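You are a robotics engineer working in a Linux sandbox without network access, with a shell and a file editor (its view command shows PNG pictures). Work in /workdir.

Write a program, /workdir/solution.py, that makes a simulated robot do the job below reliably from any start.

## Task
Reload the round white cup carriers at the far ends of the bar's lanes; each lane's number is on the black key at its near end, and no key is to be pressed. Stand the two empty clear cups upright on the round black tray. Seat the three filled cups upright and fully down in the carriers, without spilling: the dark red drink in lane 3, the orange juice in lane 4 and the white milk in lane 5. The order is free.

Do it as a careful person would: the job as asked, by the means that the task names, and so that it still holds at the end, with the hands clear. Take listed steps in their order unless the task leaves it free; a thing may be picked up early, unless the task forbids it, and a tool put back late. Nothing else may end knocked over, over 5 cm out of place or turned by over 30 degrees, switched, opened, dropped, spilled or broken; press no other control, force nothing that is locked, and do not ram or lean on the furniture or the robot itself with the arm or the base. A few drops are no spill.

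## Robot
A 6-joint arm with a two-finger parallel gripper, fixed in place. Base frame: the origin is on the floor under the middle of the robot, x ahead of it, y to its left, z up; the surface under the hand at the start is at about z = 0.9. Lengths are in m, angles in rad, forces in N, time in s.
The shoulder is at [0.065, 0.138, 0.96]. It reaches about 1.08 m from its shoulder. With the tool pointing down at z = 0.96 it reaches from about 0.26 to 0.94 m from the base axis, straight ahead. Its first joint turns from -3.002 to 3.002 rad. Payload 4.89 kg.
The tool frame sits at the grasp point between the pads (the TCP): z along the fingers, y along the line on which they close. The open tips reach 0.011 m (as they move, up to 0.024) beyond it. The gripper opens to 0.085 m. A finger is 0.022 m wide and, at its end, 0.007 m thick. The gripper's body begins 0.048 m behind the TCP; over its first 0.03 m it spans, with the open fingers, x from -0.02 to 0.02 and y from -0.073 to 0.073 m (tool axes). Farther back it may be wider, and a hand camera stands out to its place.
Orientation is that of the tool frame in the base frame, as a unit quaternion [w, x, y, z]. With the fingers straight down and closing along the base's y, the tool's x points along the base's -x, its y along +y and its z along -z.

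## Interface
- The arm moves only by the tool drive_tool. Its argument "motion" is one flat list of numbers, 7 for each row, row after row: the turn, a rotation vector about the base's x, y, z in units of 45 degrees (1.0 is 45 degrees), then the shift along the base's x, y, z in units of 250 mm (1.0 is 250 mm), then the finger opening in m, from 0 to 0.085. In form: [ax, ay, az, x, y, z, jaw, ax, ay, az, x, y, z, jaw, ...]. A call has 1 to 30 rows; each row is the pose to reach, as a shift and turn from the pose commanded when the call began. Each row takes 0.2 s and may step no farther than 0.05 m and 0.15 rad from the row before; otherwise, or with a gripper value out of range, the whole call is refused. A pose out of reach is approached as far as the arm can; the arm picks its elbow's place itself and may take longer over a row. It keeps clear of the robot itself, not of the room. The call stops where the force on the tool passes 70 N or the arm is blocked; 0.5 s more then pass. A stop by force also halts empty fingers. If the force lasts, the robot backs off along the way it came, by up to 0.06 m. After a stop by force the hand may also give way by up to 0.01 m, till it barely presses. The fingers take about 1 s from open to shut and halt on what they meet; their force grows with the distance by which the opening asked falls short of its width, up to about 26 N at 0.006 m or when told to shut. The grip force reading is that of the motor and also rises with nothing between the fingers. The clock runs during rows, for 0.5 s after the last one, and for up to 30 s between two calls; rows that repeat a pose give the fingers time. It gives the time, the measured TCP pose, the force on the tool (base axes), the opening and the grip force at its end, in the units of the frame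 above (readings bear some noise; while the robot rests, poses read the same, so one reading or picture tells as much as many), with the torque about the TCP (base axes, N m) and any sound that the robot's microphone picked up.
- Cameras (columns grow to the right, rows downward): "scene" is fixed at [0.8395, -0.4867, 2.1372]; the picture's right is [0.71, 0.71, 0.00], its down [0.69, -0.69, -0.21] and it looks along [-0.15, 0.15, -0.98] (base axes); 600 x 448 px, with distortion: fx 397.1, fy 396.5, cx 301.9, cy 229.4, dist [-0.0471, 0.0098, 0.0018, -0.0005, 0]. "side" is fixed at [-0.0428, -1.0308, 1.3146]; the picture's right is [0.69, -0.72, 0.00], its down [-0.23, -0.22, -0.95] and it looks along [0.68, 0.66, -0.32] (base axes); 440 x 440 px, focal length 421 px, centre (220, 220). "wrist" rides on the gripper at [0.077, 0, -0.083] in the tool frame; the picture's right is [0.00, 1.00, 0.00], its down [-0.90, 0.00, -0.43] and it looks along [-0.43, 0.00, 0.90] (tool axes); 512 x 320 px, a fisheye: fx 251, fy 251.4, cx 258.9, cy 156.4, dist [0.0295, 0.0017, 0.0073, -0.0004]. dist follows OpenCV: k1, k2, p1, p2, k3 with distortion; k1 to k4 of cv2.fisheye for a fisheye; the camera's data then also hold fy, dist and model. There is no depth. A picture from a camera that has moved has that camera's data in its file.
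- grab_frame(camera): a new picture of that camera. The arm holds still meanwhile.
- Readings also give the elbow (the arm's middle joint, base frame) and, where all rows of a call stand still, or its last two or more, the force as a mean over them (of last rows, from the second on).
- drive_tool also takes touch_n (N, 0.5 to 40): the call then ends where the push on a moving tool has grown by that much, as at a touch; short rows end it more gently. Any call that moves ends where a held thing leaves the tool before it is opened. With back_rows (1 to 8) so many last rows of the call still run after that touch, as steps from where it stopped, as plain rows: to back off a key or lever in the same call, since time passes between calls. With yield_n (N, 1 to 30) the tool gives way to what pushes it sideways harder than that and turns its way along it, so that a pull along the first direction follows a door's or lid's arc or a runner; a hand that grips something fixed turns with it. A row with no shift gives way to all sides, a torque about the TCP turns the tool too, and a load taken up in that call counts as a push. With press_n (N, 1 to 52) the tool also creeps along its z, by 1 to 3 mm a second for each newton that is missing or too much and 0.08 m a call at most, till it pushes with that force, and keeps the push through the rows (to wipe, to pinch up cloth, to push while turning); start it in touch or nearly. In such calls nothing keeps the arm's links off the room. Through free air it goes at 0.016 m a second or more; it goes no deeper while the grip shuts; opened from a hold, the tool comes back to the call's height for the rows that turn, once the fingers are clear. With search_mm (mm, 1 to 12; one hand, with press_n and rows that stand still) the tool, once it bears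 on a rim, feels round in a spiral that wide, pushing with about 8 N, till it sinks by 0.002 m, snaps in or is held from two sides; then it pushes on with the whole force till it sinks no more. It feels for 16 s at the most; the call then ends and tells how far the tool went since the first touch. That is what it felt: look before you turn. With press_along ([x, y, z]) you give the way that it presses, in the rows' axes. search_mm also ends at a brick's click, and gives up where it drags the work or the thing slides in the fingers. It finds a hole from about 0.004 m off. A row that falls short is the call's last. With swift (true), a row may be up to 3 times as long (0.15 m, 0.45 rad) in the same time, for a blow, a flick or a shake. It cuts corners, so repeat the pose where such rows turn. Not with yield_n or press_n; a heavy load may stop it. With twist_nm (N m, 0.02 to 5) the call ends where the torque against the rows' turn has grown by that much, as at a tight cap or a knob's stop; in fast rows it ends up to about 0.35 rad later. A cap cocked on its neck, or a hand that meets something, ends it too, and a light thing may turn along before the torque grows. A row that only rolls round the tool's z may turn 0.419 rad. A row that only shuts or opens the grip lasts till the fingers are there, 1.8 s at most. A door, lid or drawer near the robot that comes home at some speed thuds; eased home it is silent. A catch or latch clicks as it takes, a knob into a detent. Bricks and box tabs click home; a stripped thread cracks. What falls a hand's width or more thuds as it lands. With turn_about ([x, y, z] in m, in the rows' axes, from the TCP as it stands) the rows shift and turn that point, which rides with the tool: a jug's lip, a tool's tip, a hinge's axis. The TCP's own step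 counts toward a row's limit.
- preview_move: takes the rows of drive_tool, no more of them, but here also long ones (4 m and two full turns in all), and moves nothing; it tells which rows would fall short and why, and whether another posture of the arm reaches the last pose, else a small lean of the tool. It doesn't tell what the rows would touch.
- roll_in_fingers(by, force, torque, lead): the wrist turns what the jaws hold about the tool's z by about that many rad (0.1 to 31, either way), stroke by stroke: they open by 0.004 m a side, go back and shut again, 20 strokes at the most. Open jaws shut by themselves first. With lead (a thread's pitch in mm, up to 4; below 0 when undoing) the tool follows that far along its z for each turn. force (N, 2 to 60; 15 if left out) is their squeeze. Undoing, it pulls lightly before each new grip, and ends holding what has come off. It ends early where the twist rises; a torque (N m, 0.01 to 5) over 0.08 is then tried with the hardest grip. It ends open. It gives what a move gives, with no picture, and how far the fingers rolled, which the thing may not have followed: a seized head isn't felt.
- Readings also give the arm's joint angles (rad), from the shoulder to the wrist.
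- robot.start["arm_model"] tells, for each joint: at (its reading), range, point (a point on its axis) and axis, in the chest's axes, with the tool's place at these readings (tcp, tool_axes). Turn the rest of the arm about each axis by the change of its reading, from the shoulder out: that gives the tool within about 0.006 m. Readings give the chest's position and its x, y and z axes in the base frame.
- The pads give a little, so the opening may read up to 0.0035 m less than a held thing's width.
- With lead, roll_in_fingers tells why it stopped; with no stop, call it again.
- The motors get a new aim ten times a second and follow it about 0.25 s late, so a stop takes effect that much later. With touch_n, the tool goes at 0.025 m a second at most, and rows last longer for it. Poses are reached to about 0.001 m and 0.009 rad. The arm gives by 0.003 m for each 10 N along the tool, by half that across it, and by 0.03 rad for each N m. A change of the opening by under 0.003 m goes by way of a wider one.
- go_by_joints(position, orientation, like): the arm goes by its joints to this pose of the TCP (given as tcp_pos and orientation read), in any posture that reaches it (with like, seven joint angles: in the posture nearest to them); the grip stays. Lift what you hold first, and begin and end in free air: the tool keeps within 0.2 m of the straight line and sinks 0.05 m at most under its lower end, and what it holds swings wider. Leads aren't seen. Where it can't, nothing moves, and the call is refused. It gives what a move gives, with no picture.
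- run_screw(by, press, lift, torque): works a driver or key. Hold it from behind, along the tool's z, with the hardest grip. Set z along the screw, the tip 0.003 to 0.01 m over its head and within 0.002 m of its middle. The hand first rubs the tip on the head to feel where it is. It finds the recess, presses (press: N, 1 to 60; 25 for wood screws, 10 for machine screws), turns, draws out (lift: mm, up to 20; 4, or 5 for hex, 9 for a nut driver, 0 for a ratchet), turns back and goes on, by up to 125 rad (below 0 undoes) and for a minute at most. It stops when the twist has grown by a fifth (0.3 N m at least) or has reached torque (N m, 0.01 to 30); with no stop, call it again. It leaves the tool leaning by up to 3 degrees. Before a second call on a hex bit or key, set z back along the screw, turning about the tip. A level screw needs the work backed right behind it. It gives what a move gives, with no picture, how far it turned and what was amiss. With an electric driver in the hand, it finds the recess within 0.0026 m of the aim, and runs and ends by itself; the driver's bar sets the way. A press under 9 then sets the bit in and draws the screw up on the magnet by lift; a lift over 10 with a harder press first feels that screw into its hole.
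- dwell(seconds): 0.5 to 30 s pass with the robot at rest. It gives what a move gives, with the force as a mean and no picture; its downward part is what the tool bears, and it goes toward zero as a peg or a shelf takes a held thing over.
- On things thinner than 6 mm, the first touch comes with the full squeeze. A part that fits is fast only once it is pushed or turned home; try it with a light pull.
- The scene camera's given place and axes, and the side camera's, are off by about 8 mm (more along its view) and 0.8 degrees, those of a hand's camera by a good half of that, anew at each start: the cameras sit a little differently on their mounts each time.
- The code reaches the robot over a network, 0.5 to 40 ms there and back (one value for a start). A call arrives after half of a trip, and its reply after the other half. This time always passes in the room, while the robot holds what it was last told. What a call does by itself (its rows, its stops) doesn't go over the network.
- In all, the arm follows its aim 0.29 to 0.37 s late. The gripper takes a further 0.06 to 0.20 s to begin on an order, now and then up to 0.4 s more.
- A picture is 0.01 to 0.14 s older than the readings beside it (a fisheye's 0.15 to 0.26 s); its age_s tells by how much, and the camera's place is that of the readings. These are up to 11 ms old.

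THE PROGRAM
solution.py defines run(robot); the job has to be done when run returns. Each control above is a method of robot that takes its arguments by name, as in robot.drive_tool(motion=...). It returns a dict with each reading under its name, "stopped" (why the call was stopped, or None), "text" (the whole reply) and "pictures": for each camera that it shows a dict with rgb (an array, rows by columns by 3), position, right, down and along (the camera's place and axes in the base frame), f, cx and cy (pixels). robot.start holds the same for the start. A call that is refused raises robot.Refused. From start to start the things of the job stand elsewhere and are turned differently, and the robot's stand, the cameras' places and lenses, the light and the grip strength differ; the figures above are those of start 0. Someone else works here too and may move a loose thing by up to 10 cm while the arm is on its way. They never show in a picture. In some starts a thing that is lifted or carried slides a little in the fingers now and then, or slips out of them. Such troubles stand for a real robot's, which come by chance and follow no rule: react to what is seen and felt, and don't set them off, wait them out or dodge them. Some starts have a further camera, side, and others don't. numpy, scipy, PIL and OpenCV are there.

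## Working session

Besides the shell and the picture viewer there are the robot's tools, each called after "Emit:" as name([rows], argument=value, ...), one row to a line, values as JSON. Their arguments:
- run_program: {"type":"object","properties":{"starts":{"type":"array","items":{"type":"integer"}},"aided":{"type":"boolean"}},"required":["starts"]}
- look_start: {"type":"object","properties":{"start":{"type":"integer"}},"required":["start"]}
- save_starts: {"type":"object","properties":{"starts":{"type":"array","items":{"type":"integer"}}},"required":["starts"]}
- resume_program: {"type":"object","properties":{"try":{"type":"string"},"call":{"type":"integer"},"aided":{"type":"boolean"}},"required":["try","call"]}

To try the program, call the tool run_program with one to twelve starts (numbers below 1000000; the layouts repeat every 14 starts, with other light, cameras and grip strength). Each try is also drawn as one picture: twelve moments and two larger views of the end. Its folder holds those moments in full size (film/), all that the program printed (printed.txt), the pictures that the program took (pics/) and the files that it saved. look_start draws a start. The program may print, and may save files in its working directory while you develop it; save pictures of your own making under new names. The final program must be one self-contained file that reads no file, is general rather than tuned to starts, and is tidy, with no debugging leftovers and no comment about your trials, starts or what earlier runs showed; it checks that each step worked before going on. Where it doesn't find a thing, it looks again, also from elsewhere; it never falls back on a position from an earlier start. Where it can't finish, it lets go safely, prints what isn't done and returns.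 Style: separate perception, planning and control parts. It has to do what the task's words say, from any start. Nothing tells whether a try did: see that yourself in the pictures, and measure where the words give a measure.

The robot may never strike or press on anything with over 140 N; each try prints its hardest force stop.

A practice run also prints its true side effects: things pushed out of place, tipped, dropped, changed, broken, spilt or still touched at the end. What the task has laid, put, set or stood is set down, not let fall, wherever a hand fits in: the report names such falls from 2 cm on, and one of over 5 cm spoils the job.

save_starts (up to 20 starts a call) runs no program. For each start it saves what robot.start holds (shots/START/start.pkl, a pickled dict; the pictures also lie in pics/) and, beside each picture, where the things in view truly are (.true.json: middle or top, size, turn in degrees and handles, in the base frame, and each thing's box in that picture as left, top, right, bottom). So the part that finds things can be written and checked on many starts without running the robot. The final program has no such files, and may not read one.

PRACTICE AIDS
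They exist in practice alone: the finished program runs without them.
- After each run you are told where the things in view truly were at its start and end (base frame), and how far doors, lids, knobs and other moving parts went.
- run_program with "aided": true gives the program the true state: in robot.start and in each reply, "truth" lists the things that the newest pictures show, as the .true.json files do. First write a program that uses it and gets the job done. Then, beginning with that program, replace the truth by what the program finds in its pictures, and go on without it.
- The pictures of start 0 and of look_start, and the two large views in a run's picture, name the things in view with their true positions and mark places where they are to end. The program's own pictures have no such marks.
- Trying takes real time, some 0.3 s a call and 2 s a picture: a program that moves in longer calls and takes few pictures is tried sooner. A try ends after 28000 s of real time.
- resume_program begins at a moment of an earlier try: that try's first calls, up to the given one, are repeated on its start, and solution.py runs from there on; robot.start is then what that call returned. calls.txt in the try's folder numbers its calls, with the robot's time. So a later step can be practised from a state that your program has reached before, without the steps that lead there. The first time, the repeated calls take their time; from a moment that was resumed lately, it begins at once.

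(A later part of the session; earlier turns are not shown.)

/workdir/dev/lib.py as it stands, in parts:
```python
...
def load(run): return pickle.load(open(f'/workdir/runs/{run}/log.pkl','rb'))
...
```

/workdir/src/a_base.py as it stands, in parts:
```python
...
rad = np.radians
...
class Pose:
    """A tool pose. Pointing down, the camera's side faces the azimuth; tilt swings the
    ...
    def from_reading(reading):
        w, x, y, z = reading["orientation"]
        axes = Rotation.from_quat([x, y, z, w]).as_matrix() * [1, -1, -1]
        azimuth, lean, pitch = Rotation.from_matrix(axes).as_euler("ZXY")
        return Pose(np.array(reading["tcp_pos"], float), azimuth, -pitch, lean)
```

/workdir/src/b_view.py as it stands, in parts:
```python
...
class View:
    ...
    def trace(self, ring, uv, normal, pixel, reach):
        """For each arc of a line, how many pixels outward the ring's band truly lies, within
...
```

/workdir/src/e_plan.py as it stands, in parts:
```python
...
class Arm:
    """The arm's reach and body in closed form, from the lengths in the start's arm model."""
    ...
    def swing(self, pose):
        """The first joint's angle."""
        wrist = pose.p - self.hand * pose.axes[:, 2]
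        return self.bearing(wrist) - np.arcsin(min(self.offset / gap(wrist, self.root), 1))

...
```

Emit:
run_program(starts=[4,8,0,3,9,11], aided=true)

```text
start 4: the program ran to its end; ended at 458 s after 219 calls; force stops 0; side effects: none; picture: runs/015_start4/film.png
truly, at the start (base frame, m): plastic cup middle [1.005, 0.22, 0.937], turned -90.0 degrees; round tray middle [0.49, -0.573, 0.912], turned 77.0 degrees; plastic cup middle [1.012, -0.05, 0.937], turned -90.0 degrees; cup of red drink middle [0.553, -0.277, 0.941], turned 33.0 degrees; third lane cup seat top [0.995, 0.476, 0.896], turned -90.0 degrees; plastic cup middle [0.912, -0.528, 0.941], turned 16.0 degrees; fourth lane cup seat top [1.005, 0.22, 0.896], turned -90.0 degrees; plastic cup middle [0.943, -0.409, 0.941], turned 14.0 degrees; fifth lane cup seat top [1.012, -0.05, 0.896], turned -90.0 degrees; fourth lane key middle [0.345, 0.155, 0.904], slid to -0.0 (shut 0.0, open 0.003); fifth lane key middle [0.345, -0.135, 0.904], slid to -0.0 (shut 0.0, open 0.003)
truly, at the end (base frame, m): plastic cup middle [0.533, -0.518, 0.945], turned -150.0 degrees; round tray middle [0.49, -0.573, 0.912], turned 77.0 degrees; plastic cup middle [0.426, -0.594, 0.945], turned -146.0 degrees; cup of red drink middle [0.993, 0.477, 0.937], turned 88.0 degrees; third lane cup seat top [0.995, 0.476, 0.896], turned -90.0 degrees; plastic cup middle [1.004, 0.22, 0.937], turned 58.0 degrees; fourth lane cup seat top [1.005, 0.22, 0.896], turned -90.0 degrees; plastic cup middle [1.01, -0.048, 0.937], turned 38.0 degrees; fifth lane cup seat top [1.012, -0.05, 0.896], turned -90.0 degrees; bar power switch middle [0.308, -0.41, 0.756], turned to 90.0 degrees (shut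 0.0, open 90.0); fifth lane key middle [0.345, -0.135, 0.904], slid to -0.0 (shut 0.0, open 0.003)
truly, parts that move: fourth lane key slides from 0 (shut) to 3 (open) mm: -0 at the start, -0 to -0 on the way, -0 at the end; fifth lane key slides from 0 (shut) to 3 (open) mm: -0 at the start, -0 to -0 on the way, -0 at the end; third lane key slides from 0 (shut) to 3 (open) mm: -0 at the start, -0 to -0 on the way, -0 at the end; third cup carrier slides from 0 (shut) to 591 (open) mm: 0 at the start, 0 to 0 on the way, 0 at the end; fourth cup carrier slides from 0 (shut) to 599 (open) mm: 0 at the start, 0 to 0 on the way, 0 at the end; fifth cup carrier slides from 0 (shut) to 605 (open) mm: 0 at the start, 0 to 0 on the way, 0 at the end; bar power switch turns from 0 (shut) to 90 (open) degrees: 90 at the start, 90 to 90 on the way, 90 at the end; second lane key slides from 0 (shut) to 3 (open) mm: -0 at the start, -0 to -0 on the way, -0 at the end
All cups are in place.

start 8: the program ran to its end; ended at 479 s after 222 calls; force stops 0; side effects: none; picture: runs/015_start8/film.png
truly, at the start (base frame, m): plastic cup middle [1.005, 0.07, 0.937], turned -90.0 degrees; round tray middle [0.463, -0.819, 0.912], turned -103.0 degrees; plastic cup middle [1.012, -0.2, 0.937], turned -90.0 degrees; cup of red drink middle [0.56, -0.457, 0.941], turned -81.0 degrees; third lane cup seat top [0.995, 0.326, 0.896], turned -90.0 degrees; plastic cup middle [0.865, -0.539, 0.941], turned 94.0 degrees; fourth lane cup seat top [1.005, 0.07, 0.896], turned -90.0 degrees; plastic cup middle [0.95, -0.427, 0.941], turned 39.0 degrees; fifth lane cup seat top [1.012, -0.2, 0.896], turned -90.0 degrees; fourth lane key middle [0.345, 0.005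, 0.904], slid to -0.0 (shut 0.0, open 0.003); fifth lane key middle [0.345, -0.285, 0.904], slid to -0.0 (shut 0.0, open 0.003)
truly, at the end (base frame, m): plastic cup middle [0.516, -0.78, 0.945], turned -155.0 degrees; round tray middle [0.463, -0.819, 0.912], turned -103.0 degrees; plastic cup middle [0.395, -0.808, 0.945], turned -145.0 degrees; cup of red drink middle [0.995, 0.326, 0.937], turned -19.0 degrees; third lane cup seat top [0.995, 0.326, 0.896], turned -90.0 degrees; plastic cup middle [1.005, 0.07, 0.937], turned 132.0 degrees; fourth lane cup seat top [1.005, 0.07, 0.896], turned -90.0 degrees; plastic cup middle [1.013, -0.2, 0.937], turned 52.0 degrees; fifth lane cup seat top [1.012, -0.2, 0.896], turned -90.0 degrees
truly, parts that move: fourth lane key slides from 0 (shut) to 3 (open) mm: -0 at the start, -0 to -0 on the way, -0 at the end; fifth lane key slides from 0 (shut) to 3 (open) mm: -0 at the start, -0 to -0 on the way, -0 at the end; third lane key slides from 0 (shut) to 3 (open) mm: -0 at the start, -0 to -0 on the way, -0 at the end; second lane key slides from 0 (shut) to 3 (open) mm: -0 at the start, -0 to -0 on the way, -0 at the end; third cup carrier slides from 0 (shut) to 591 (open) mm: 0 at the start, 0 to 0 on the way, 0 at the end; fourth cup carrier slides from 0 (shut) to 599 (open) mm: 0 at the start, 0 to 0 on the way, 0 at the end; fifth cup carrier slides from 0 (shut) to 605 (open) mm: 0 at the start, 0 to 0 on the way, 0 at the end; second cup carrier slides from 0 (shut) to 609 (open) mm: 0 at the start, 0 to 0 on the way, 0 at the end
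All cups are in place.

start 0: the program ran to its end; ended at 516 s after 243 calls; force stops 0; side effects: none; picture: runs/015_start0/film.png
truly, at the start (base frame, m): plastic cup middle [1.005, 0.12, 0.937], turned -90.0 degrees; round tray middle [0.431, -0.535, 0.912], turned 89.0 degrees; plastic cup middle [1.012, -0.15, 0.937], turned -90.0 degrees; cup of red drink middle [0.711, -0.558, 0.941], turned -163.0 degrees; third lane cup seat top [0.995, 0.376, 0.896], turned -90.0 degrees; plastic cup middle [0.802, -0.671, 0.941], turned -85.0 degrees; fourth lane cup seat top [1.005, 0.12, 0.896], turned -90.0 degrees; plastic cup middle [0.872, -0.5, 0.941], turned 60.0 degrees; fifth lane cup seat top [1.012, -0.15, 0.896], turned -90.0 degrees; fourth lane key middle [0.345, 0.055, 0.904], slid to -0.0 (shut 0.0, open 0.003); third lane key middle [0.345, 0.339, 0.904], slid to -0.0 (shut 0.0, open 0.003)
truly, at the end (base frame, m): plastic cup middle [0.368, -0.552, 0.945], turned -38.0 degrees; round tray middle [0.431, -0.535, 0.912], turned 89.0 degrees; plastic cup middle [0.468, -0.479, 0.945], turned -131.0 degrees; cup of red drink middle [0.995, 0.378, 0.937], turned -104.0 degrees; third lane cup seat top [0.995, 0.376, 0.896], turned -90.0 degrees; plastic cup middle [1.005, 0.12, 0.937], turned -39.0 degrees; fourth lane cup seat top [1.005, 0.12, 0.896], turned -90.0 degrees; plastic cup middle [1.01, -0.149, 0.937], turned 83.0 degrees; fifth lane cup seat top [1.012, -0.15, 0.896], turned -90.0 degrees; fifth lane key middle [0.345, -0.235, 0.904], slid to -0.0 (shut 0.0, open 0.003); bar power switch middle [0.308, -0.51, 0.756], turned to 90.0 degrees (shut 0.0, open 90.0)
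truly, parts that move: fourth lane key slides from 0 (shut) to 3 (open) mm: -0 at the start, -0 to -0 on the way, -0 at the end; third lane key slides from 0 (shut) to 3 (open) mm: -0 at the start, -0 to -0 on the way, -0 at the end; second lane key slides from 0 (shut) to 3 (open) mm: -0 at the start, -0 to -0 on the way, -0 at the end; third cup carrier slides from 0 (shut) to 591 (open) mm: 0 at the start, 0 to 0 on the way, 0 at the end; fourth cup carrier slides from 0 (shut) to 599 (open) mm: 0 at the start, 0 to 0 on the way, 0 at the end; fifth cup carrier slides from 0 (shut) to 605 (open) mm: 0 at the start, 0 to 0 on the way, 0 at the end; fifth lane key slides from 0 (shut) to 3 (open) mm: -0 at the start, -0 to -0 on the way, -0 at the end; bar power switch turns from 0 (shut) to 90 (open) degrees: 90 at the start, 90 to 90 on the way, 90 at the end
first empty cup: a cup slipped out of the fingers
All cups are in place.

start 3: the program ran to its end; ended at 748 s after 340 calls; force stops 0; side effects: none; picture: runs/015_start3/film.png
truly, at the start (base frame, m): plastic cup middle [1.005, 0.22, 0.937], turned -90.0 degrees; round tray middle [0.462, -0.624, 0.912], turned -21.0 degrees; plastic cup middle [1.012, -0.05, 0.937], turned -90.0 degrees; cup of red drink middle [0.577, -0.27, 0.941], turned 102.0 degrees; third lane cup seat top [0.995, 0.476, 0.896], turned -90.0 degrees; plastic cup middle [0.883, -0.515, 0.941], turned -14.0 degrees; fourth lane cup seat top [1.005, 0.22, 0.896], turned -90.0 degrees; plastic cup middle [0.924, -0.304, 0.941], turned 158.0 degrees; fifth lane cup seat top [1.012, -0.05, 0.896], turned -90.0 degrees; fourth lane key middle [0.345, 0.155, 0.904], slid to -0.0 (shut 0.0, open 0.003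); fifth lane key middle [0.345, -0.135, 0.904], slid to -0.0 (shut 0.0, open 0.003)
truly, at the end (base frame, m): plastic cup middle [0.499, -0.557, 0.945], turned -45.0 degrees; round tray middle [0.462, -0.624, 0.912], turned -21.0 degrees; plastic cup middle [0.408, -0.657, 0.945], turned 137.0 degrees; cup of red drink middle [0.995, 0.475, 0.937], turned 156.0 degrees; third lane cup seat top [0.995, 0.476, 0.896], turned -90.0 degrees; plastic cup middle [1.004, 0.221, 0.937], turned 31.0 degrees; fourth lane cup seat top [1.005, 0.22, 0.896], turned -90.0 degrees; plastic cup middle [1.011, -0.049, 0.937], turned 174.0 degrees; fifth lane cup seat top [1.012, -0.05, 0.896], turned -90.0 degrees; bar power switch middle [0.308, -0.41, 0.756], turned to 90.0 degrees (shut 0.0, open 90.0)
truly, parts that move: fourth lane key slides from 0 (shut) to 3 (open) mm: -0 at the start, -0 to -0 on the way, -0 at the end; fifth lane key slides from 0 (shut) to 3 (open) mm: -0 at the start, -0 to -0 on the way, -0 at the end; third lane key slides from 0 (shut) to 3 (open) mm: -0 at the start, -0 to -0 on the way, -0 at the end; third cup carrier slides from 0 (shut) to 591 (open) mm: 0 at the start, 0 to 0 on the way, 0 at the end; fourth cup carrier slides from 0 (shut) to 599 (open) mm: 0 at the start, 0 to 0 on the way, 0 at the end; fifth cup carrier slides from 0 (shut) to 605 (open) mm: 0 at the start, 0 to 0 on the way, 0 at the end; bar power switch turns from 0 (shut) to 90 (open) degrees: 90 at the start, 90 to 90 on the way, 90 at the end; second lane key slides from 0 (shut) to 3 (open) mm: -0 at the start, -0 to -0 on the way, -0 at the end
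first empty cup: a cup slipped out of the fingers
first empty cup: a cup slipped out of the fingers
second empty cup: a cup slipped out of the fingers
All cups are in place.

start 9: the program ran to its end; ended at 389 s after 193 calls; force stops 0; side effects: none; picture: runs/015_start9/film.png
truly, at the start (base frame, m): plastic cup middle [0.955, 0.27, 0.937], turned -90.0 degrees; round tray middle [0.46, -0.226, 0.912], turned 176.0 degrees; plastic cup middle [0.962, 0.0, 0.937], turned -90.0 degrees; cup of red drink middle [0.809, -0.273, 0.941], turned 167.0 degrees; third lane cup seat top [0.945, 0.526, 0.896], turned -90.0 degrees; plastic cup middle [0.727, -0.442, 0.941], turned 170.0 degrees; fourth lane cup seat top [0.955, 0.27, 0.896], turned -90.0 degrees; plastic cup middle [0.937, -0.362, 0.941], turned 61.0 degrees; fifth lane cup seat top [0.962, 0.0, 0.896], turned -90.0 degrees; fourth lane key middle [0.295, 0.205, 0.904], slid to -0.0 (shut 0.0, open 0.003)
truly, at the end (base frame, m): plastic cup middle [0.461, -0.155, 0.945], turned -72.0 degrees; round tray middle [0.46, -0.226, 0.912], turned 176.0 degrees; plastic cup middle [0.399, -0.278, 0.945], turned -147.0 degrees; cup of red drink middle [0.945, 0.527, 0.937], turned -143.0 degrees; third lane cup seat top [0.945, 0.526, 0.896], turned -90.0 degrees; plastic cup middle [0.727, -0.442, 0.941], turned 170.0 degrees; fourth lane cup seat top [0.955, 0.27, 0.896], turned -90.0 degrees; plastic cup middle [0.962, 0.0, 0.937], turned 83.0 degrees; fifth lane cup seat top [0.962, 0.0, 0.896], turned -90.0 degrees; fifth lane key middle [0.295, -0.085, 0.904], slid to -0.0 (shut 0.0, open 0.003); bar power switch middle [0.258, -0.36, 0.756], turned to 90.0 degrees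 (shut 0.0, open 90.0)
truly, parts that move: fourth lane key slides from 0 (shut) to 3 (open) mm: -0 at the start, -0 to -0 on the way, -0 at the end; third lane key slides from 0 (shut) to 3 (open) mm: -0 at the start, -0 to -0 on the way, -0 at the end; fourth cup carrier slides from 0 (shut) to 599 (open) mm: 0 at the start, 0 to 0 on the way, 0 at the end; third cup carrier slides from 0 (shut) to 591 (open) mm: 0 at the start, 0 to 0 on the way, 0 at the end; fifth cup carrier slides from 0 (shut) to 605 (open) mm: 0 at the start, 0 to 0 on the way, 0 at the end; fifth lane key slides from 0 (shut) to 3 (open) mm: -0 at the start, -0 to -0 on the way, -0 at the end; bar power switch turns from 0 (shut) to 90 (open) degrees: 90 at the start, 90 to 90 on the way, 90 at the end; second lane key slides from 0 (shut) to 3 (open) mm: -0 at the start, -0 to -0 on the way, -0 at the end
second empty cup: a move ended early: stopped in row 8: the arm was blocked; the commanded pose is now the measured one
orange juice: a move ended early: stopped in row 3: the arm was blocked (upper arm on something outside); the commanded pose is now the measured one
orange juice: a move ended early: stopped in row 2: the arm was blocked (upper arm on something outside); the commanded pose is now the measured one
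orange juice: a move ended early: stopped in row 2: the arm was blocked (upper arm on something outside); the commanded pose is now the measured one
orange juice: a move ended early: stopped in row 3: the arm was blocked (upper arm on something outside); the commanded pose is now the measured one
second empty cup: a move ended early: stopped in row 3: the arm was blocked (upper arm on something outside); the commanded pose is now the measured one
second empty cup: a move ended early: stopped in row 3: the arm was blocked (upper arm on something outside); the commanded pose is now the measured one
second empty cup: a move ended early: stopped in row 3: the arm was blocked (upper arm on something outside); the commanded pose is now the measured one
Stopped: a move ended early: stopped in row 3: the arm was blocked (upper arm on something outside); the commanded pose is now the measured one
Not done: second empty cup, orange juice

start 11: the program ran to its end; ended at 432 s after 218 calls; force stops 0; side effects: none; picture: runs/015_start11/film.png
truly, at the start (base frame, m): plastic cup middle [1.005, 0.22, 0.937], turned -90.0 degrees; round tray middle [0.468, -0.35, 0.912], turned -4.0 degrees; plastic cup middle [1.012, -0.05, 0.937], turned -90.0 degrees; cup of red drink middle [0.75, -0.18, 0.941], turned -90.0 degrees; third lane cup seat top [0.995, 0.476, 0.896], turned -90.0 degrees; plastic cup middle [0.855, -0.48, 0.941], turned 118.0 degrees; fourth lane cup seat top [1.005, 0.22, 0.896], turned -90.0 degrees; plastic cup middle [0.94, -0.305, 0.941], turned 91.0 degrees; fifth lane cup seat top [1.012, -0.05, 0.896], turned -90.0 degrees; fourth lane key middle [0.345, 0.155, 0.904], slid to -0.0 (shut 0.0, open 0.003); third lane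 key middle [0.345, 0.439, 0.904], slid to -0.0 (shut 0.0, open 0.003)
truly, at the end (base frame, m): plastic cup middle [0.41, -0.388, 0.945], turned -146.0 degrees; round tray middle [0.468, -0.35, 0.912], turned -4.0 degrees; plastic cup middle [0.514, -0.298, 0.945], turned -120.0 degrees; cup of red drink middle [0.996, 0.476, 0.937], turned -48.0 degrees; plastic cup middle [1.005, 0.22, 0.937], turned 162.0 degrees; fourth lane cup seat top [1.005, 0.22, 0.896], turned -90.0 degrees; plastic cup middle [1.012, -0.051, 0.937], turned 107.0 degrees; fifth lane cup seat top [1.012, -0.05, 0.896], turned -90.0 degrees; fifth lane key middle [0.345, -0.135, 0.904], slid to -0.0 (shut 0.0, open 0.003)
truly, parts that move: fourth lane key slides from 0 (shut) to 3 (open) mm: -0 at the start, -0 to -0 on the way, -0 at the end; third lane key slides from 0 (shut) to 3 (open) mm: -0 at the start, -0 to -0 on the way, -0 at the end; third cup carrier slides from 0 (shut) to 591 (open) mm: 0 at the start, 0 to 0 on the way, 0 at the end; fourth cup carrier slides from 0 (shut) to 599 (open) mm: 0 at the start, 0 to 0 on the way, 0 at the end; fifth cup carrier slides from 0 (shut) to 605 (open) mm: 0 at the start, 0 to 0 on the way, 0 at the end; fifth lane key slides from 0 (shut) to 3 (open) mm: -0 at the start, -0 to -0 on the way, -0 at the end; second lane key slides from 0 (shut) to 3 (open) mm: -0 at the start, -0 to -0 on the way, -0 at the end; second cup carrier slides from 0 (shut) to 609 (open) mm: 0 at the start, 0 to 0 on the way, 0 at the end
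All cups are in place.
```

```bash
cd /workdir; grep -n -B6 -A3 -m1 "blocked" runs/015_start9/moves.txt | cut -c1-200; grep "STOP\|counter_edge" runs/015_start9/trace.txt | cut -c1-200; python3 - <<'E'
import pickle,numpy as np
st,log=pickle.load(open('runs/015_start9/log.pkl','rb'))
print(st['arm_model']); print(st['chest position'])
t,c,d,r=log[-1]; print(t,r['joint angles'],r['elbow'])
E
```

```text
109-166 354.1 set_down/touch_down/move 6 [0.4557, -0.1617, 0.9758] [49. 44.  1.] jaw 0.067 0.069 4.4 [-0.3, -0.5, -1.3] 
110-167 356.3 set_down/touch_down/move/grip/set_opening 3 [0.4557, -0.1618, 0.9759] [49. 44.  1.] jaw 0.0638 0.0679 11.1 [0.2, -0.6, 0.3] 
111-169 359.5 set_down/touch_down/move 5 [0.4565, -0.1601, 0.9698] [49. 42. -0.] jaw 0.0638 0.0679 11.4 [-0.3, -0.2, -0.3] 
112-170 361.8 set_down/touch_down/lower/move 16 [0.4565, -0.1601, 0.9598] [49. 42. -0.] jaw 0.0638 0.0679 11.4 [0.3, -0.1, 0.4] stopped in row 9: the force on the tool changed by
113-172 365.0 set_down/let_go/release/set_opening 3 [0.4565, -0.1602, 0.9598] [49. 42. -0.] jaw 0.085 0.0852 0.2 [0.3, 0.2, -0.2] 
114-174 367.6 set_down/let_go/move 9 [0.4247, -0.1949, 1.0118] [49. 42. -0.] jaw 0.085 0.0852 0.2 [0.1, 0.1, -0.1] 
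115:176 369.6 set_down/let_go/move 10 [0.3971, -0.2252, 1.0577] [49. 42. -0.] jaw 0.085 0.0852 0.2 [0.1, -0.2, 0.0] stopped in row 8: the arm was blocked; the command
116-177 370.9 put_back/release/set_opening 3 [0.3972, -0.2252, 1.0575] [49. 42. -0.] jaw 0.085 0.0852 0.1 [-0.3, 0.2, 0.4] 
117-178 371.9 check_goal/view_of/travel/move 27 [0.4003, -0.226, 1.0583] [49. 42. -1.] jaw 0.085 0.0852 0.0 [-0.8, 1.1, 0.7] stopped in row 3: the arm was blocked (upper arm o
118-179 373.2 put_back/release/set_opening 3 [0.4003, -0.2259, 1.0583] [49. 42. -1.] jaw 0.085 0.0852 0.1 [0.1, -0.3, -0.1] 
38.3 8 counter_edge read_keys [ 0.2532 -0.0861  0.9   ]
212.3 32 STOP call 94 stopped in row 3: the held thing left the tool; th [] [0.9592, -0.0007, 0.9541] [-0.6, -0.2, 0.2] 2.9
248.7 38 STOP call 114  ['the upper arm leant on something, up to 10 N'] [0.3383, -0.2334, 1.0933] [-0.1, -0.5, 0.4] 0.1
255.3 39 STOP call 116  ['the upper arm leant on something, up to 14 N'] [0.9127, -0.011, 1.0648] [0.3, -0.4, 0.4] 0.0
369.6 61 STOP call 176 stopped in row 8: the arm was blocked; the command ['the upper arm leant on something, up to 75 N'] [0.3971, -0.2252, 1.0577] [0.1, -0.2, 0.0] 0.2
370.9 61 STOP call 177  ['the upper arm leant on something, up to 71 N'] [0.3972, -0.2252, 1.0575] [-0.3, 0.2, 0.4] 0.1
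371.9 61 STOP call 178 stopped in row 3: the arm was blocked (upper arm o ['the upper arm leant on something, up to 61 N'] [0.4003, -0.226, 1.0583] [-0.8, 1.1, 0.7] 0.0
373.2 61 STOP call 179  ['the upper arm leant on something, up to 55 N'] [0.4003, -0.2259, 1.0583] [0.1, -0.3, -0.1] 0.1
374.2 61 STOP call 180 stopped in row 2: the arm was blocked (upper arm o ['the upper arm leant on something, up to 51 N'] [0.4017, -0.2255, 1.0589] [0.9, 0.1, -0.3] 0.0
375.5 61 STOP call 181  ['the upper arm leant on something, up to 37 N'] [0.4017, -0.2255, 1.059] [-0.4, -0.4, -0.1] 0.1
376.4 61 STOP call 182 stopped in row 2: the arm was blocked (upper arm o ['the upper arm leant on something, up to 67 N'] [0.4035, -0.2263, 1.06] [-0.2, -0.2, 0.6] 0.0
377.8 61 STOP call 183  ['the upper arm leant on something, up to 33 N'] [0.4035, -0.2263, 1.0601] [0.5, 0.1, 0.2] 0.1
378.7 61 STOP call 184 stopped in row 3: the arm was blocked (upper arm o ['the upper arm leant on something, up to 51 N'] [0.4057, -0.2268, 1.0607] [1.0, 0.0, -0.2] 0.1
380.0 61 STOP call 185  ['the upper arm leant on something, up to 30 N'] [0.4057, -0.2268, 1.0608] [-0.4, -0.7, 1.0] 0.0
381.1 61 STOP call 186 stopped in row 3: the arm was blocked (upper arm o ['the upper arm leant on something, up to 61 N'] [0.4024, -0.2239, 1.0616] [0.4, -0.3, -0.5] 0.1
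382.4 61 STOP call 187  ['the upper arm leant on something, up to 43 N'] [0.4024, -0.2239, 1.0616] [0.3, 0.0, 0.6] 0.2
383.5 61 STOP call 188 stopped in row 3: the arm was blocked (upper arm o ['the upper arm leant on something, up to 70 N'] [0.4014, -0.2229, 1.0624] [0.2, 0.3, -1.2] 0.0
384.8 61 STOP call 189  ['the upper arm leant on something, up to 70 N'] [0.4015, -0.223, 1.0624] [-0.9, 0.2, -0.1] 0.1
385.9 61 STOP call 190 stopped in row 3: the arm was blocked (upper arm o ['the upper arm leant on something, up to 72 N'] [0.4002, -0.2218, 1.0636] [-0.3, 0.4, 0.0] 0.1
387.2 61 STOP call 191  ['the upper arm leant on something, up to 55 N'] [0.4003, -0.2218, 1.0636] [1.2, -0.1, 0.3] 0.1
388.2 61 STOP call 192 stopped in row 3: the arm was blocked (upper arm o ['the upper arm leant on something, up to 70 N'] [0.4026, -0.2227, 1.0638] [-0.6, 0.3, 0.2] 0.1
389.5 61 STOP call 193  ['the upper arm leant on something, up to 43 N'] [0.4025, -0.2227, 1.0638] [-0.1, -0.6, -0.5] 0.0
{'at': [0.07103, -0.17925, 0.0, 1.42977, 1.2507, 1.57027, 0.07138], 'range': [[-2.96706, 2.96706], [-1.65806, 1.95477], [0.0, 0.0], [0.03491, 2.86234], [-1.15192, 4.76475], [-2.96706, 2.96706], [-3.05433, 3.05433]], 'point': [[0.06, 0.0, 0.0], [0.0502, 0.1377, 0.0], [0.0502, 0.1377, 0.0], [-0.0161, 0.0016, 0.4182], [0.355, 0.028, 0.5416], [0.346, 0.1547, 0.5416], [0.4458, 0.1618, 0.4416]], 'axis': [[0.0, 0.0, 1.0], [-0.0709, 0.9975, 0.0], [0.0, 0.0, 0.0], [-0.0709, 0.9975, 0.0], [0.0709, -0.9975, 0.0], [-0.9975, -0.0709, -0.0002], [0.0002, 0.0005, -1.0]], 'slides': [False, False, False, False, False, False, False], 'tcp': [0.4458, 0.1619, 0.2996], 'tool_axes': [[-1.0, 0.0003, -0.0002], [0.0003, 1.0, 0.0005], [0.0002, 0.0005, -1.0]]}
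[0.0002, -0.0001, 0.9599]
set_down/let_go [-1.225, -0.168, 0.0, 2.126, 1.552, 0.937, 0.929] [0.0422, 0.0688, 1.3822]
```

View /workdir/runs/015_start9/film.png

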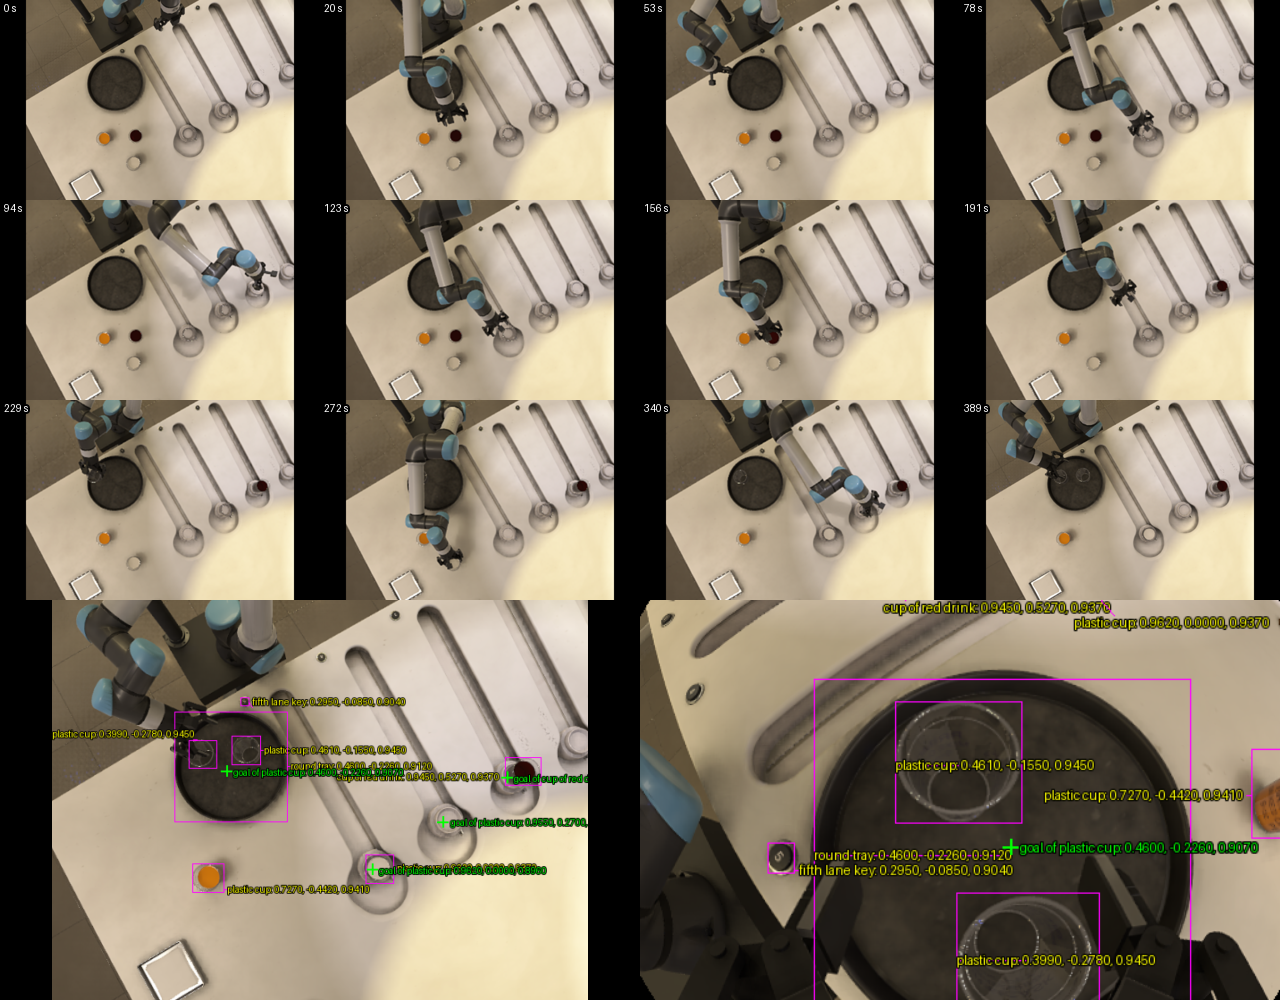

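```bash
cd /workdir/dev; cat > t36.py <<'E'
from lib import *
import re
for run in ['015_start9','015_start11','015_start4','015_start3','015_start0','015_start8']:
    st,log=load(run); arm=Arm(st); rows=[]
    for l in open(f'../runs/{run}/moves.txt'):
        m=re.match(r'(\d+) (\S+) (\S+) \d+ \[(.*?)\] \[(.*?)\]',l); p=np.array(eval(m[4])); a=rad(np.array(m[5].split(),float))
        rows.append((np.degrees(arm.swing(Pose(p,*a))),m[1],m[3],p,np.degrees(a)))
    e=[l for l in open(f'../runs/{run}/trace.txt') if 'counter_edge' in l][0][-32:-1]
    print(run,e,arm.root)
    for r in sorted([r for r in rows if int(r[1])<178 or run!='015_start9'],key=lambda r:r[0])[:12 if run=='015_start9' else 2]: print('  %.1f'%r[0],*r[1:])
    print('  ',[(round(np.degrees(arm.swing(Pose.from_reading(r))),1),round(np.degrees(r['joint angles'][0]),1)) for t,c,d,r in log[-2:]])
E
python3 t36.py; grep -h "leant" ../runs/0{03,05,1}*/trace.txt ../runs/00*/printed.txt 2>/dev/null | head -5; python3 - <<'E'
import glob,json
for f in sorted(glob.glob('/workdir/shots/*/pics/000_scene.true.json'),key=lambda f:int(f.split('/')[3]))[:14]:
    T=json.load(open(f)); T=T if isinstance(T,list) else T.get('things',T)
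    g=lambda n:[t.get('centre',t.get('top'))[:2] for t in T if n in t['name']]
    print(f.split('/')[3],'tray',g('tray'),'key5',g('fifth lane key'),'seat5',g('fifth lane cup seat'),'red',g('red'),[p for p in g('plastic') if p[1]<g('fifth lane cup seat')[0][1]-.05])
E
```

```text
015_start9 _keys [ 0.2532 -0.0861  0.9   ] [ 0.06 -0.    0.96]
  -77.2 114 set_down/let_go/move [ 0.338 -0.233  1.093] [-40.  33.   2.]
  -75.2 176 set_down/let_go/move [ 0.397 -0.225  1.058] [49. 42. -0.]
  -75.1 177 put_back/release/set_opening [ 0.397 -0.225  1.058] [49. 42. -0.]
  -70.4 112 set_down/let_go/move [ 0.372 -0.26   1.027] [-40.  33.   2.]
  -70.0 174 set_down/let_go/move [ 0.425 -0.195  1.012] [49. 42. -0.]
  -66.6 26 survey/read_keys/travel/move [ 0.352 -0.337  1.01 ] [-37.  -0.   0.]
  -66.5 28 survey/read_keys/travel/move [ 0.353 -0.337  1.065] [-37.  -0.   0.]
  -66.4 25 survey/read_keys/travel/move [ 0.353 -0.337  1.065] [-37.  -0.  -0.]
  -65.9 107 set_down/touch_down/move [ 0.403 -0.283  0.975] [-40.  33.   2.]
  -65.9 108 set_down/touch_down/lower/move [ 0.403 -0.283  0.968] [-40.  33.   2.]
  -65.9 110 set_down/let_go/release/set_opening [ 0.403 -0.283  0.968] [-40.  33.   2.]
  -65.8 105 set_down/touch_down/move [ 0.402 -0.281  0.981] [-39.  33.   1.]
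   [(np.float64(-63.8), np.float64(-63.8)), (np.float64(-70.2), np.float64(-70.2))]
015_start11 _keys [ 0.2859 -0.1349  0.9   ] [0.06 0.   0.96]
  -97.0 217 review/view_of/travel/move [ 0.311 -0.356  1.07 ] [-18.  42.  -0.]
  -94.7 85 check_goal/view_of/travel/move [ 0.329 -0.328  1.107] [-11.  42.  -0.]
   [(np.float64(-76.4), np.float64(-76.4)), (np.float64(-97.0), np.float64(-97.0))]
015_start4 _keys [ 0.292  -0.1321  0.9   ] [ 0.06 -0.    0.96]
  -83.0 218 review/view_of/travel/move [ 0.356 -0.532  1.071] [-47.  42.  -0.]
  -82.0 112 set_down/let_go/move [ 0.358 -0.513  1.075] [-46.  42.  -2.]
   [(np.float64(-72.5), np.float64(-72.5)), (np.float64(-82.9), np.float64(-82.9))]
015_start3 _keys [ 0.285  -0.1335  0.9   ] [0.06 0.   0.96]
  -88.5 188 check_goal/view_of/travel/move [ 0.328 -0.564  1.065] [-50.  51.   1.]
  -88.4 186 right_cup/set_down/let_go/move [ 0.329 -0.564  1.052] [-50.  51.   1.]
   [(np.float64(-76.0), np.float64(-76.0)), (np.float64(-84.5), np.float64(-84.4))]
015_start0 e read_keys [0.301 0.058 0.9  ] [ 0.06 -0.    0.96]
  -99.5 138 right_cup/set_down/let_go/move [ 0.281 -0.459  1.044] [-49.  57.   2.]
  -99.5 140 check_goal/view_of/travel/move [ 0.281 -0.459  1.064] [-49.  57.   2.]
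   [(np.float64(-78.9), np.float64(-78.8)), (np.float64(-90.1), np.float64(-90.0))]
015_start8 e read_keys [0.303 0.002 0.9  ] [ 0.06 -0.    0.96]
  -85.3 221 review/view_of/travel/move [ 0.336 -0.722  1.069] [-55.  42.  -0.]
  -84.6 175 set_down/let_go/move [ 0.339 -0.723  1.075] [-55.  41.  -1.]
   [(np.float64(-75.8), np.float64(-75.7)), (np.float64(-85.1), np.float64(-85.1))]
248.7 38 STOP call 114  ['the upper arm leant on something, up to 10 N'] [0.3383, -0.2334, 1.0933] [-0.1, -0.5, 0.4] 0.1
255.3 39 STOP call 116  ['the upper arm leant on something, up to 14 N'] [0.9127, -0.011, 1.0648] [0.3, -0.4, 0.4] 0.0
369.6 61 STOP call 176 stopped in row 8: the arm was blocked; the command ['the upper arm leant on something, up to 75 N'] [0.3971, -0.2252, 1.0577] [0.1, -0.2, 0.0] 0.2
370.9 61 STOP call 177  ['the upper arm leant on something, up to 71 N'] [0.3972, -0.2252, 1.0575] [-0.3, 0.2, 0.4] 0.1
371.9 61 STOP call 178 stopped in row 3: the arm was blocked (upper arm o ['the upper arm leant on something, up to 61 N'] [0.4003, -0.226, 1.0583] [-0.8, 1.1, 0.7] 0.0
0 tray [[0.431, -0.535]] key5 [] seat5 [[1.012, -0.15]] red [[0.711, -0.558]] [[0.802, -0.671], [0.872, -0.5]]
1 tray [[0.465, -0.635]] key5 [] seat5 [[1.012, -0.25]] red [[0.75, -0.339]] [[0.816, -0.556], [0.973, -0.509]]
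2 tray [[0.45, -0.57]] key5 [] seat5 [[1.012, -0.15]] red [[0.69, -0.445]] [[0.748, -0.599], [0.969, -0.48]]
3 tray [[0.462, -0.624]] key5 [[0.345, -0.135]] seat5 [[1.012, -0.05]] red [[0.577, -0.27]] [[0.883, -0.515], [0.924, -0.304]]
4 tray [[0.49, -0.573]] key5 [[0.345, -0.135]] seat5 [[1.012, -0.05]] red [[0.553, -0.277]] [[0.912, -0.528], [0.943, -0.409]]
5 tray [[0.46, -0.654]] key5 [[0.345, -0.135]] seat5 [[1.012, -0.05]] red [[0.988, -0.376]] [[0.783, -0.582], [0.862, -0.379]]
6 tray [[0.44, -0.435]] key5 [[0.345, -0.135]] seat5 [[1.012, -0.05]] red [[0.904, -0.47]] [[0.729, -0.497], [0.879, -0.331]]
7 tray [[0.475, -0.564]] key5 [] seat5 [[1.012, -0.25]] red [[0.75, -0.423]] [[0.768, -0.69], [0.938, -0.483]]
8 tray [[0.463, -0.819]] key5 [[0.345, -0.285]] seat5 [[1.012, -0.2]] red [[0.56, -0.457]] [[0.865, -0.539], [0.95, -0.427]]
9 tray [[0.46, -0.226]] key5 [] seat5 [[0.962, 0.0]] red [[0.809, -0.273]] [[0.727, -0.442], [0.937, -0.362]]
10 tray [[0.515, -0.772]] key5 [[0.345, -0.135]] seat5 [[1.012, -0.05]] red [[0.88, -0.293]] [[0.828, -0.588], [0.876, -0.437]]
11 tray [[0.468, -0.35]] key5 [] seat5 [[1.012, -0.05]] red [[0.75, -0.18]] [[0.855, -0.48], [0.94, -0.305]]
12 tray [[0.436, -0.435]] key5 [] seat5 [[1.012, -0.05]] red [[0.804, -0.279]] [[0.932, -0.437], [0.98, -0.304]]
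13 tray [[0.437, -0.562]] key5 [] seat5 [[1.012, -0.05]] red [[0.689, -0.401]] [[0.769, -0.562], [0.979, -0.388]]
```

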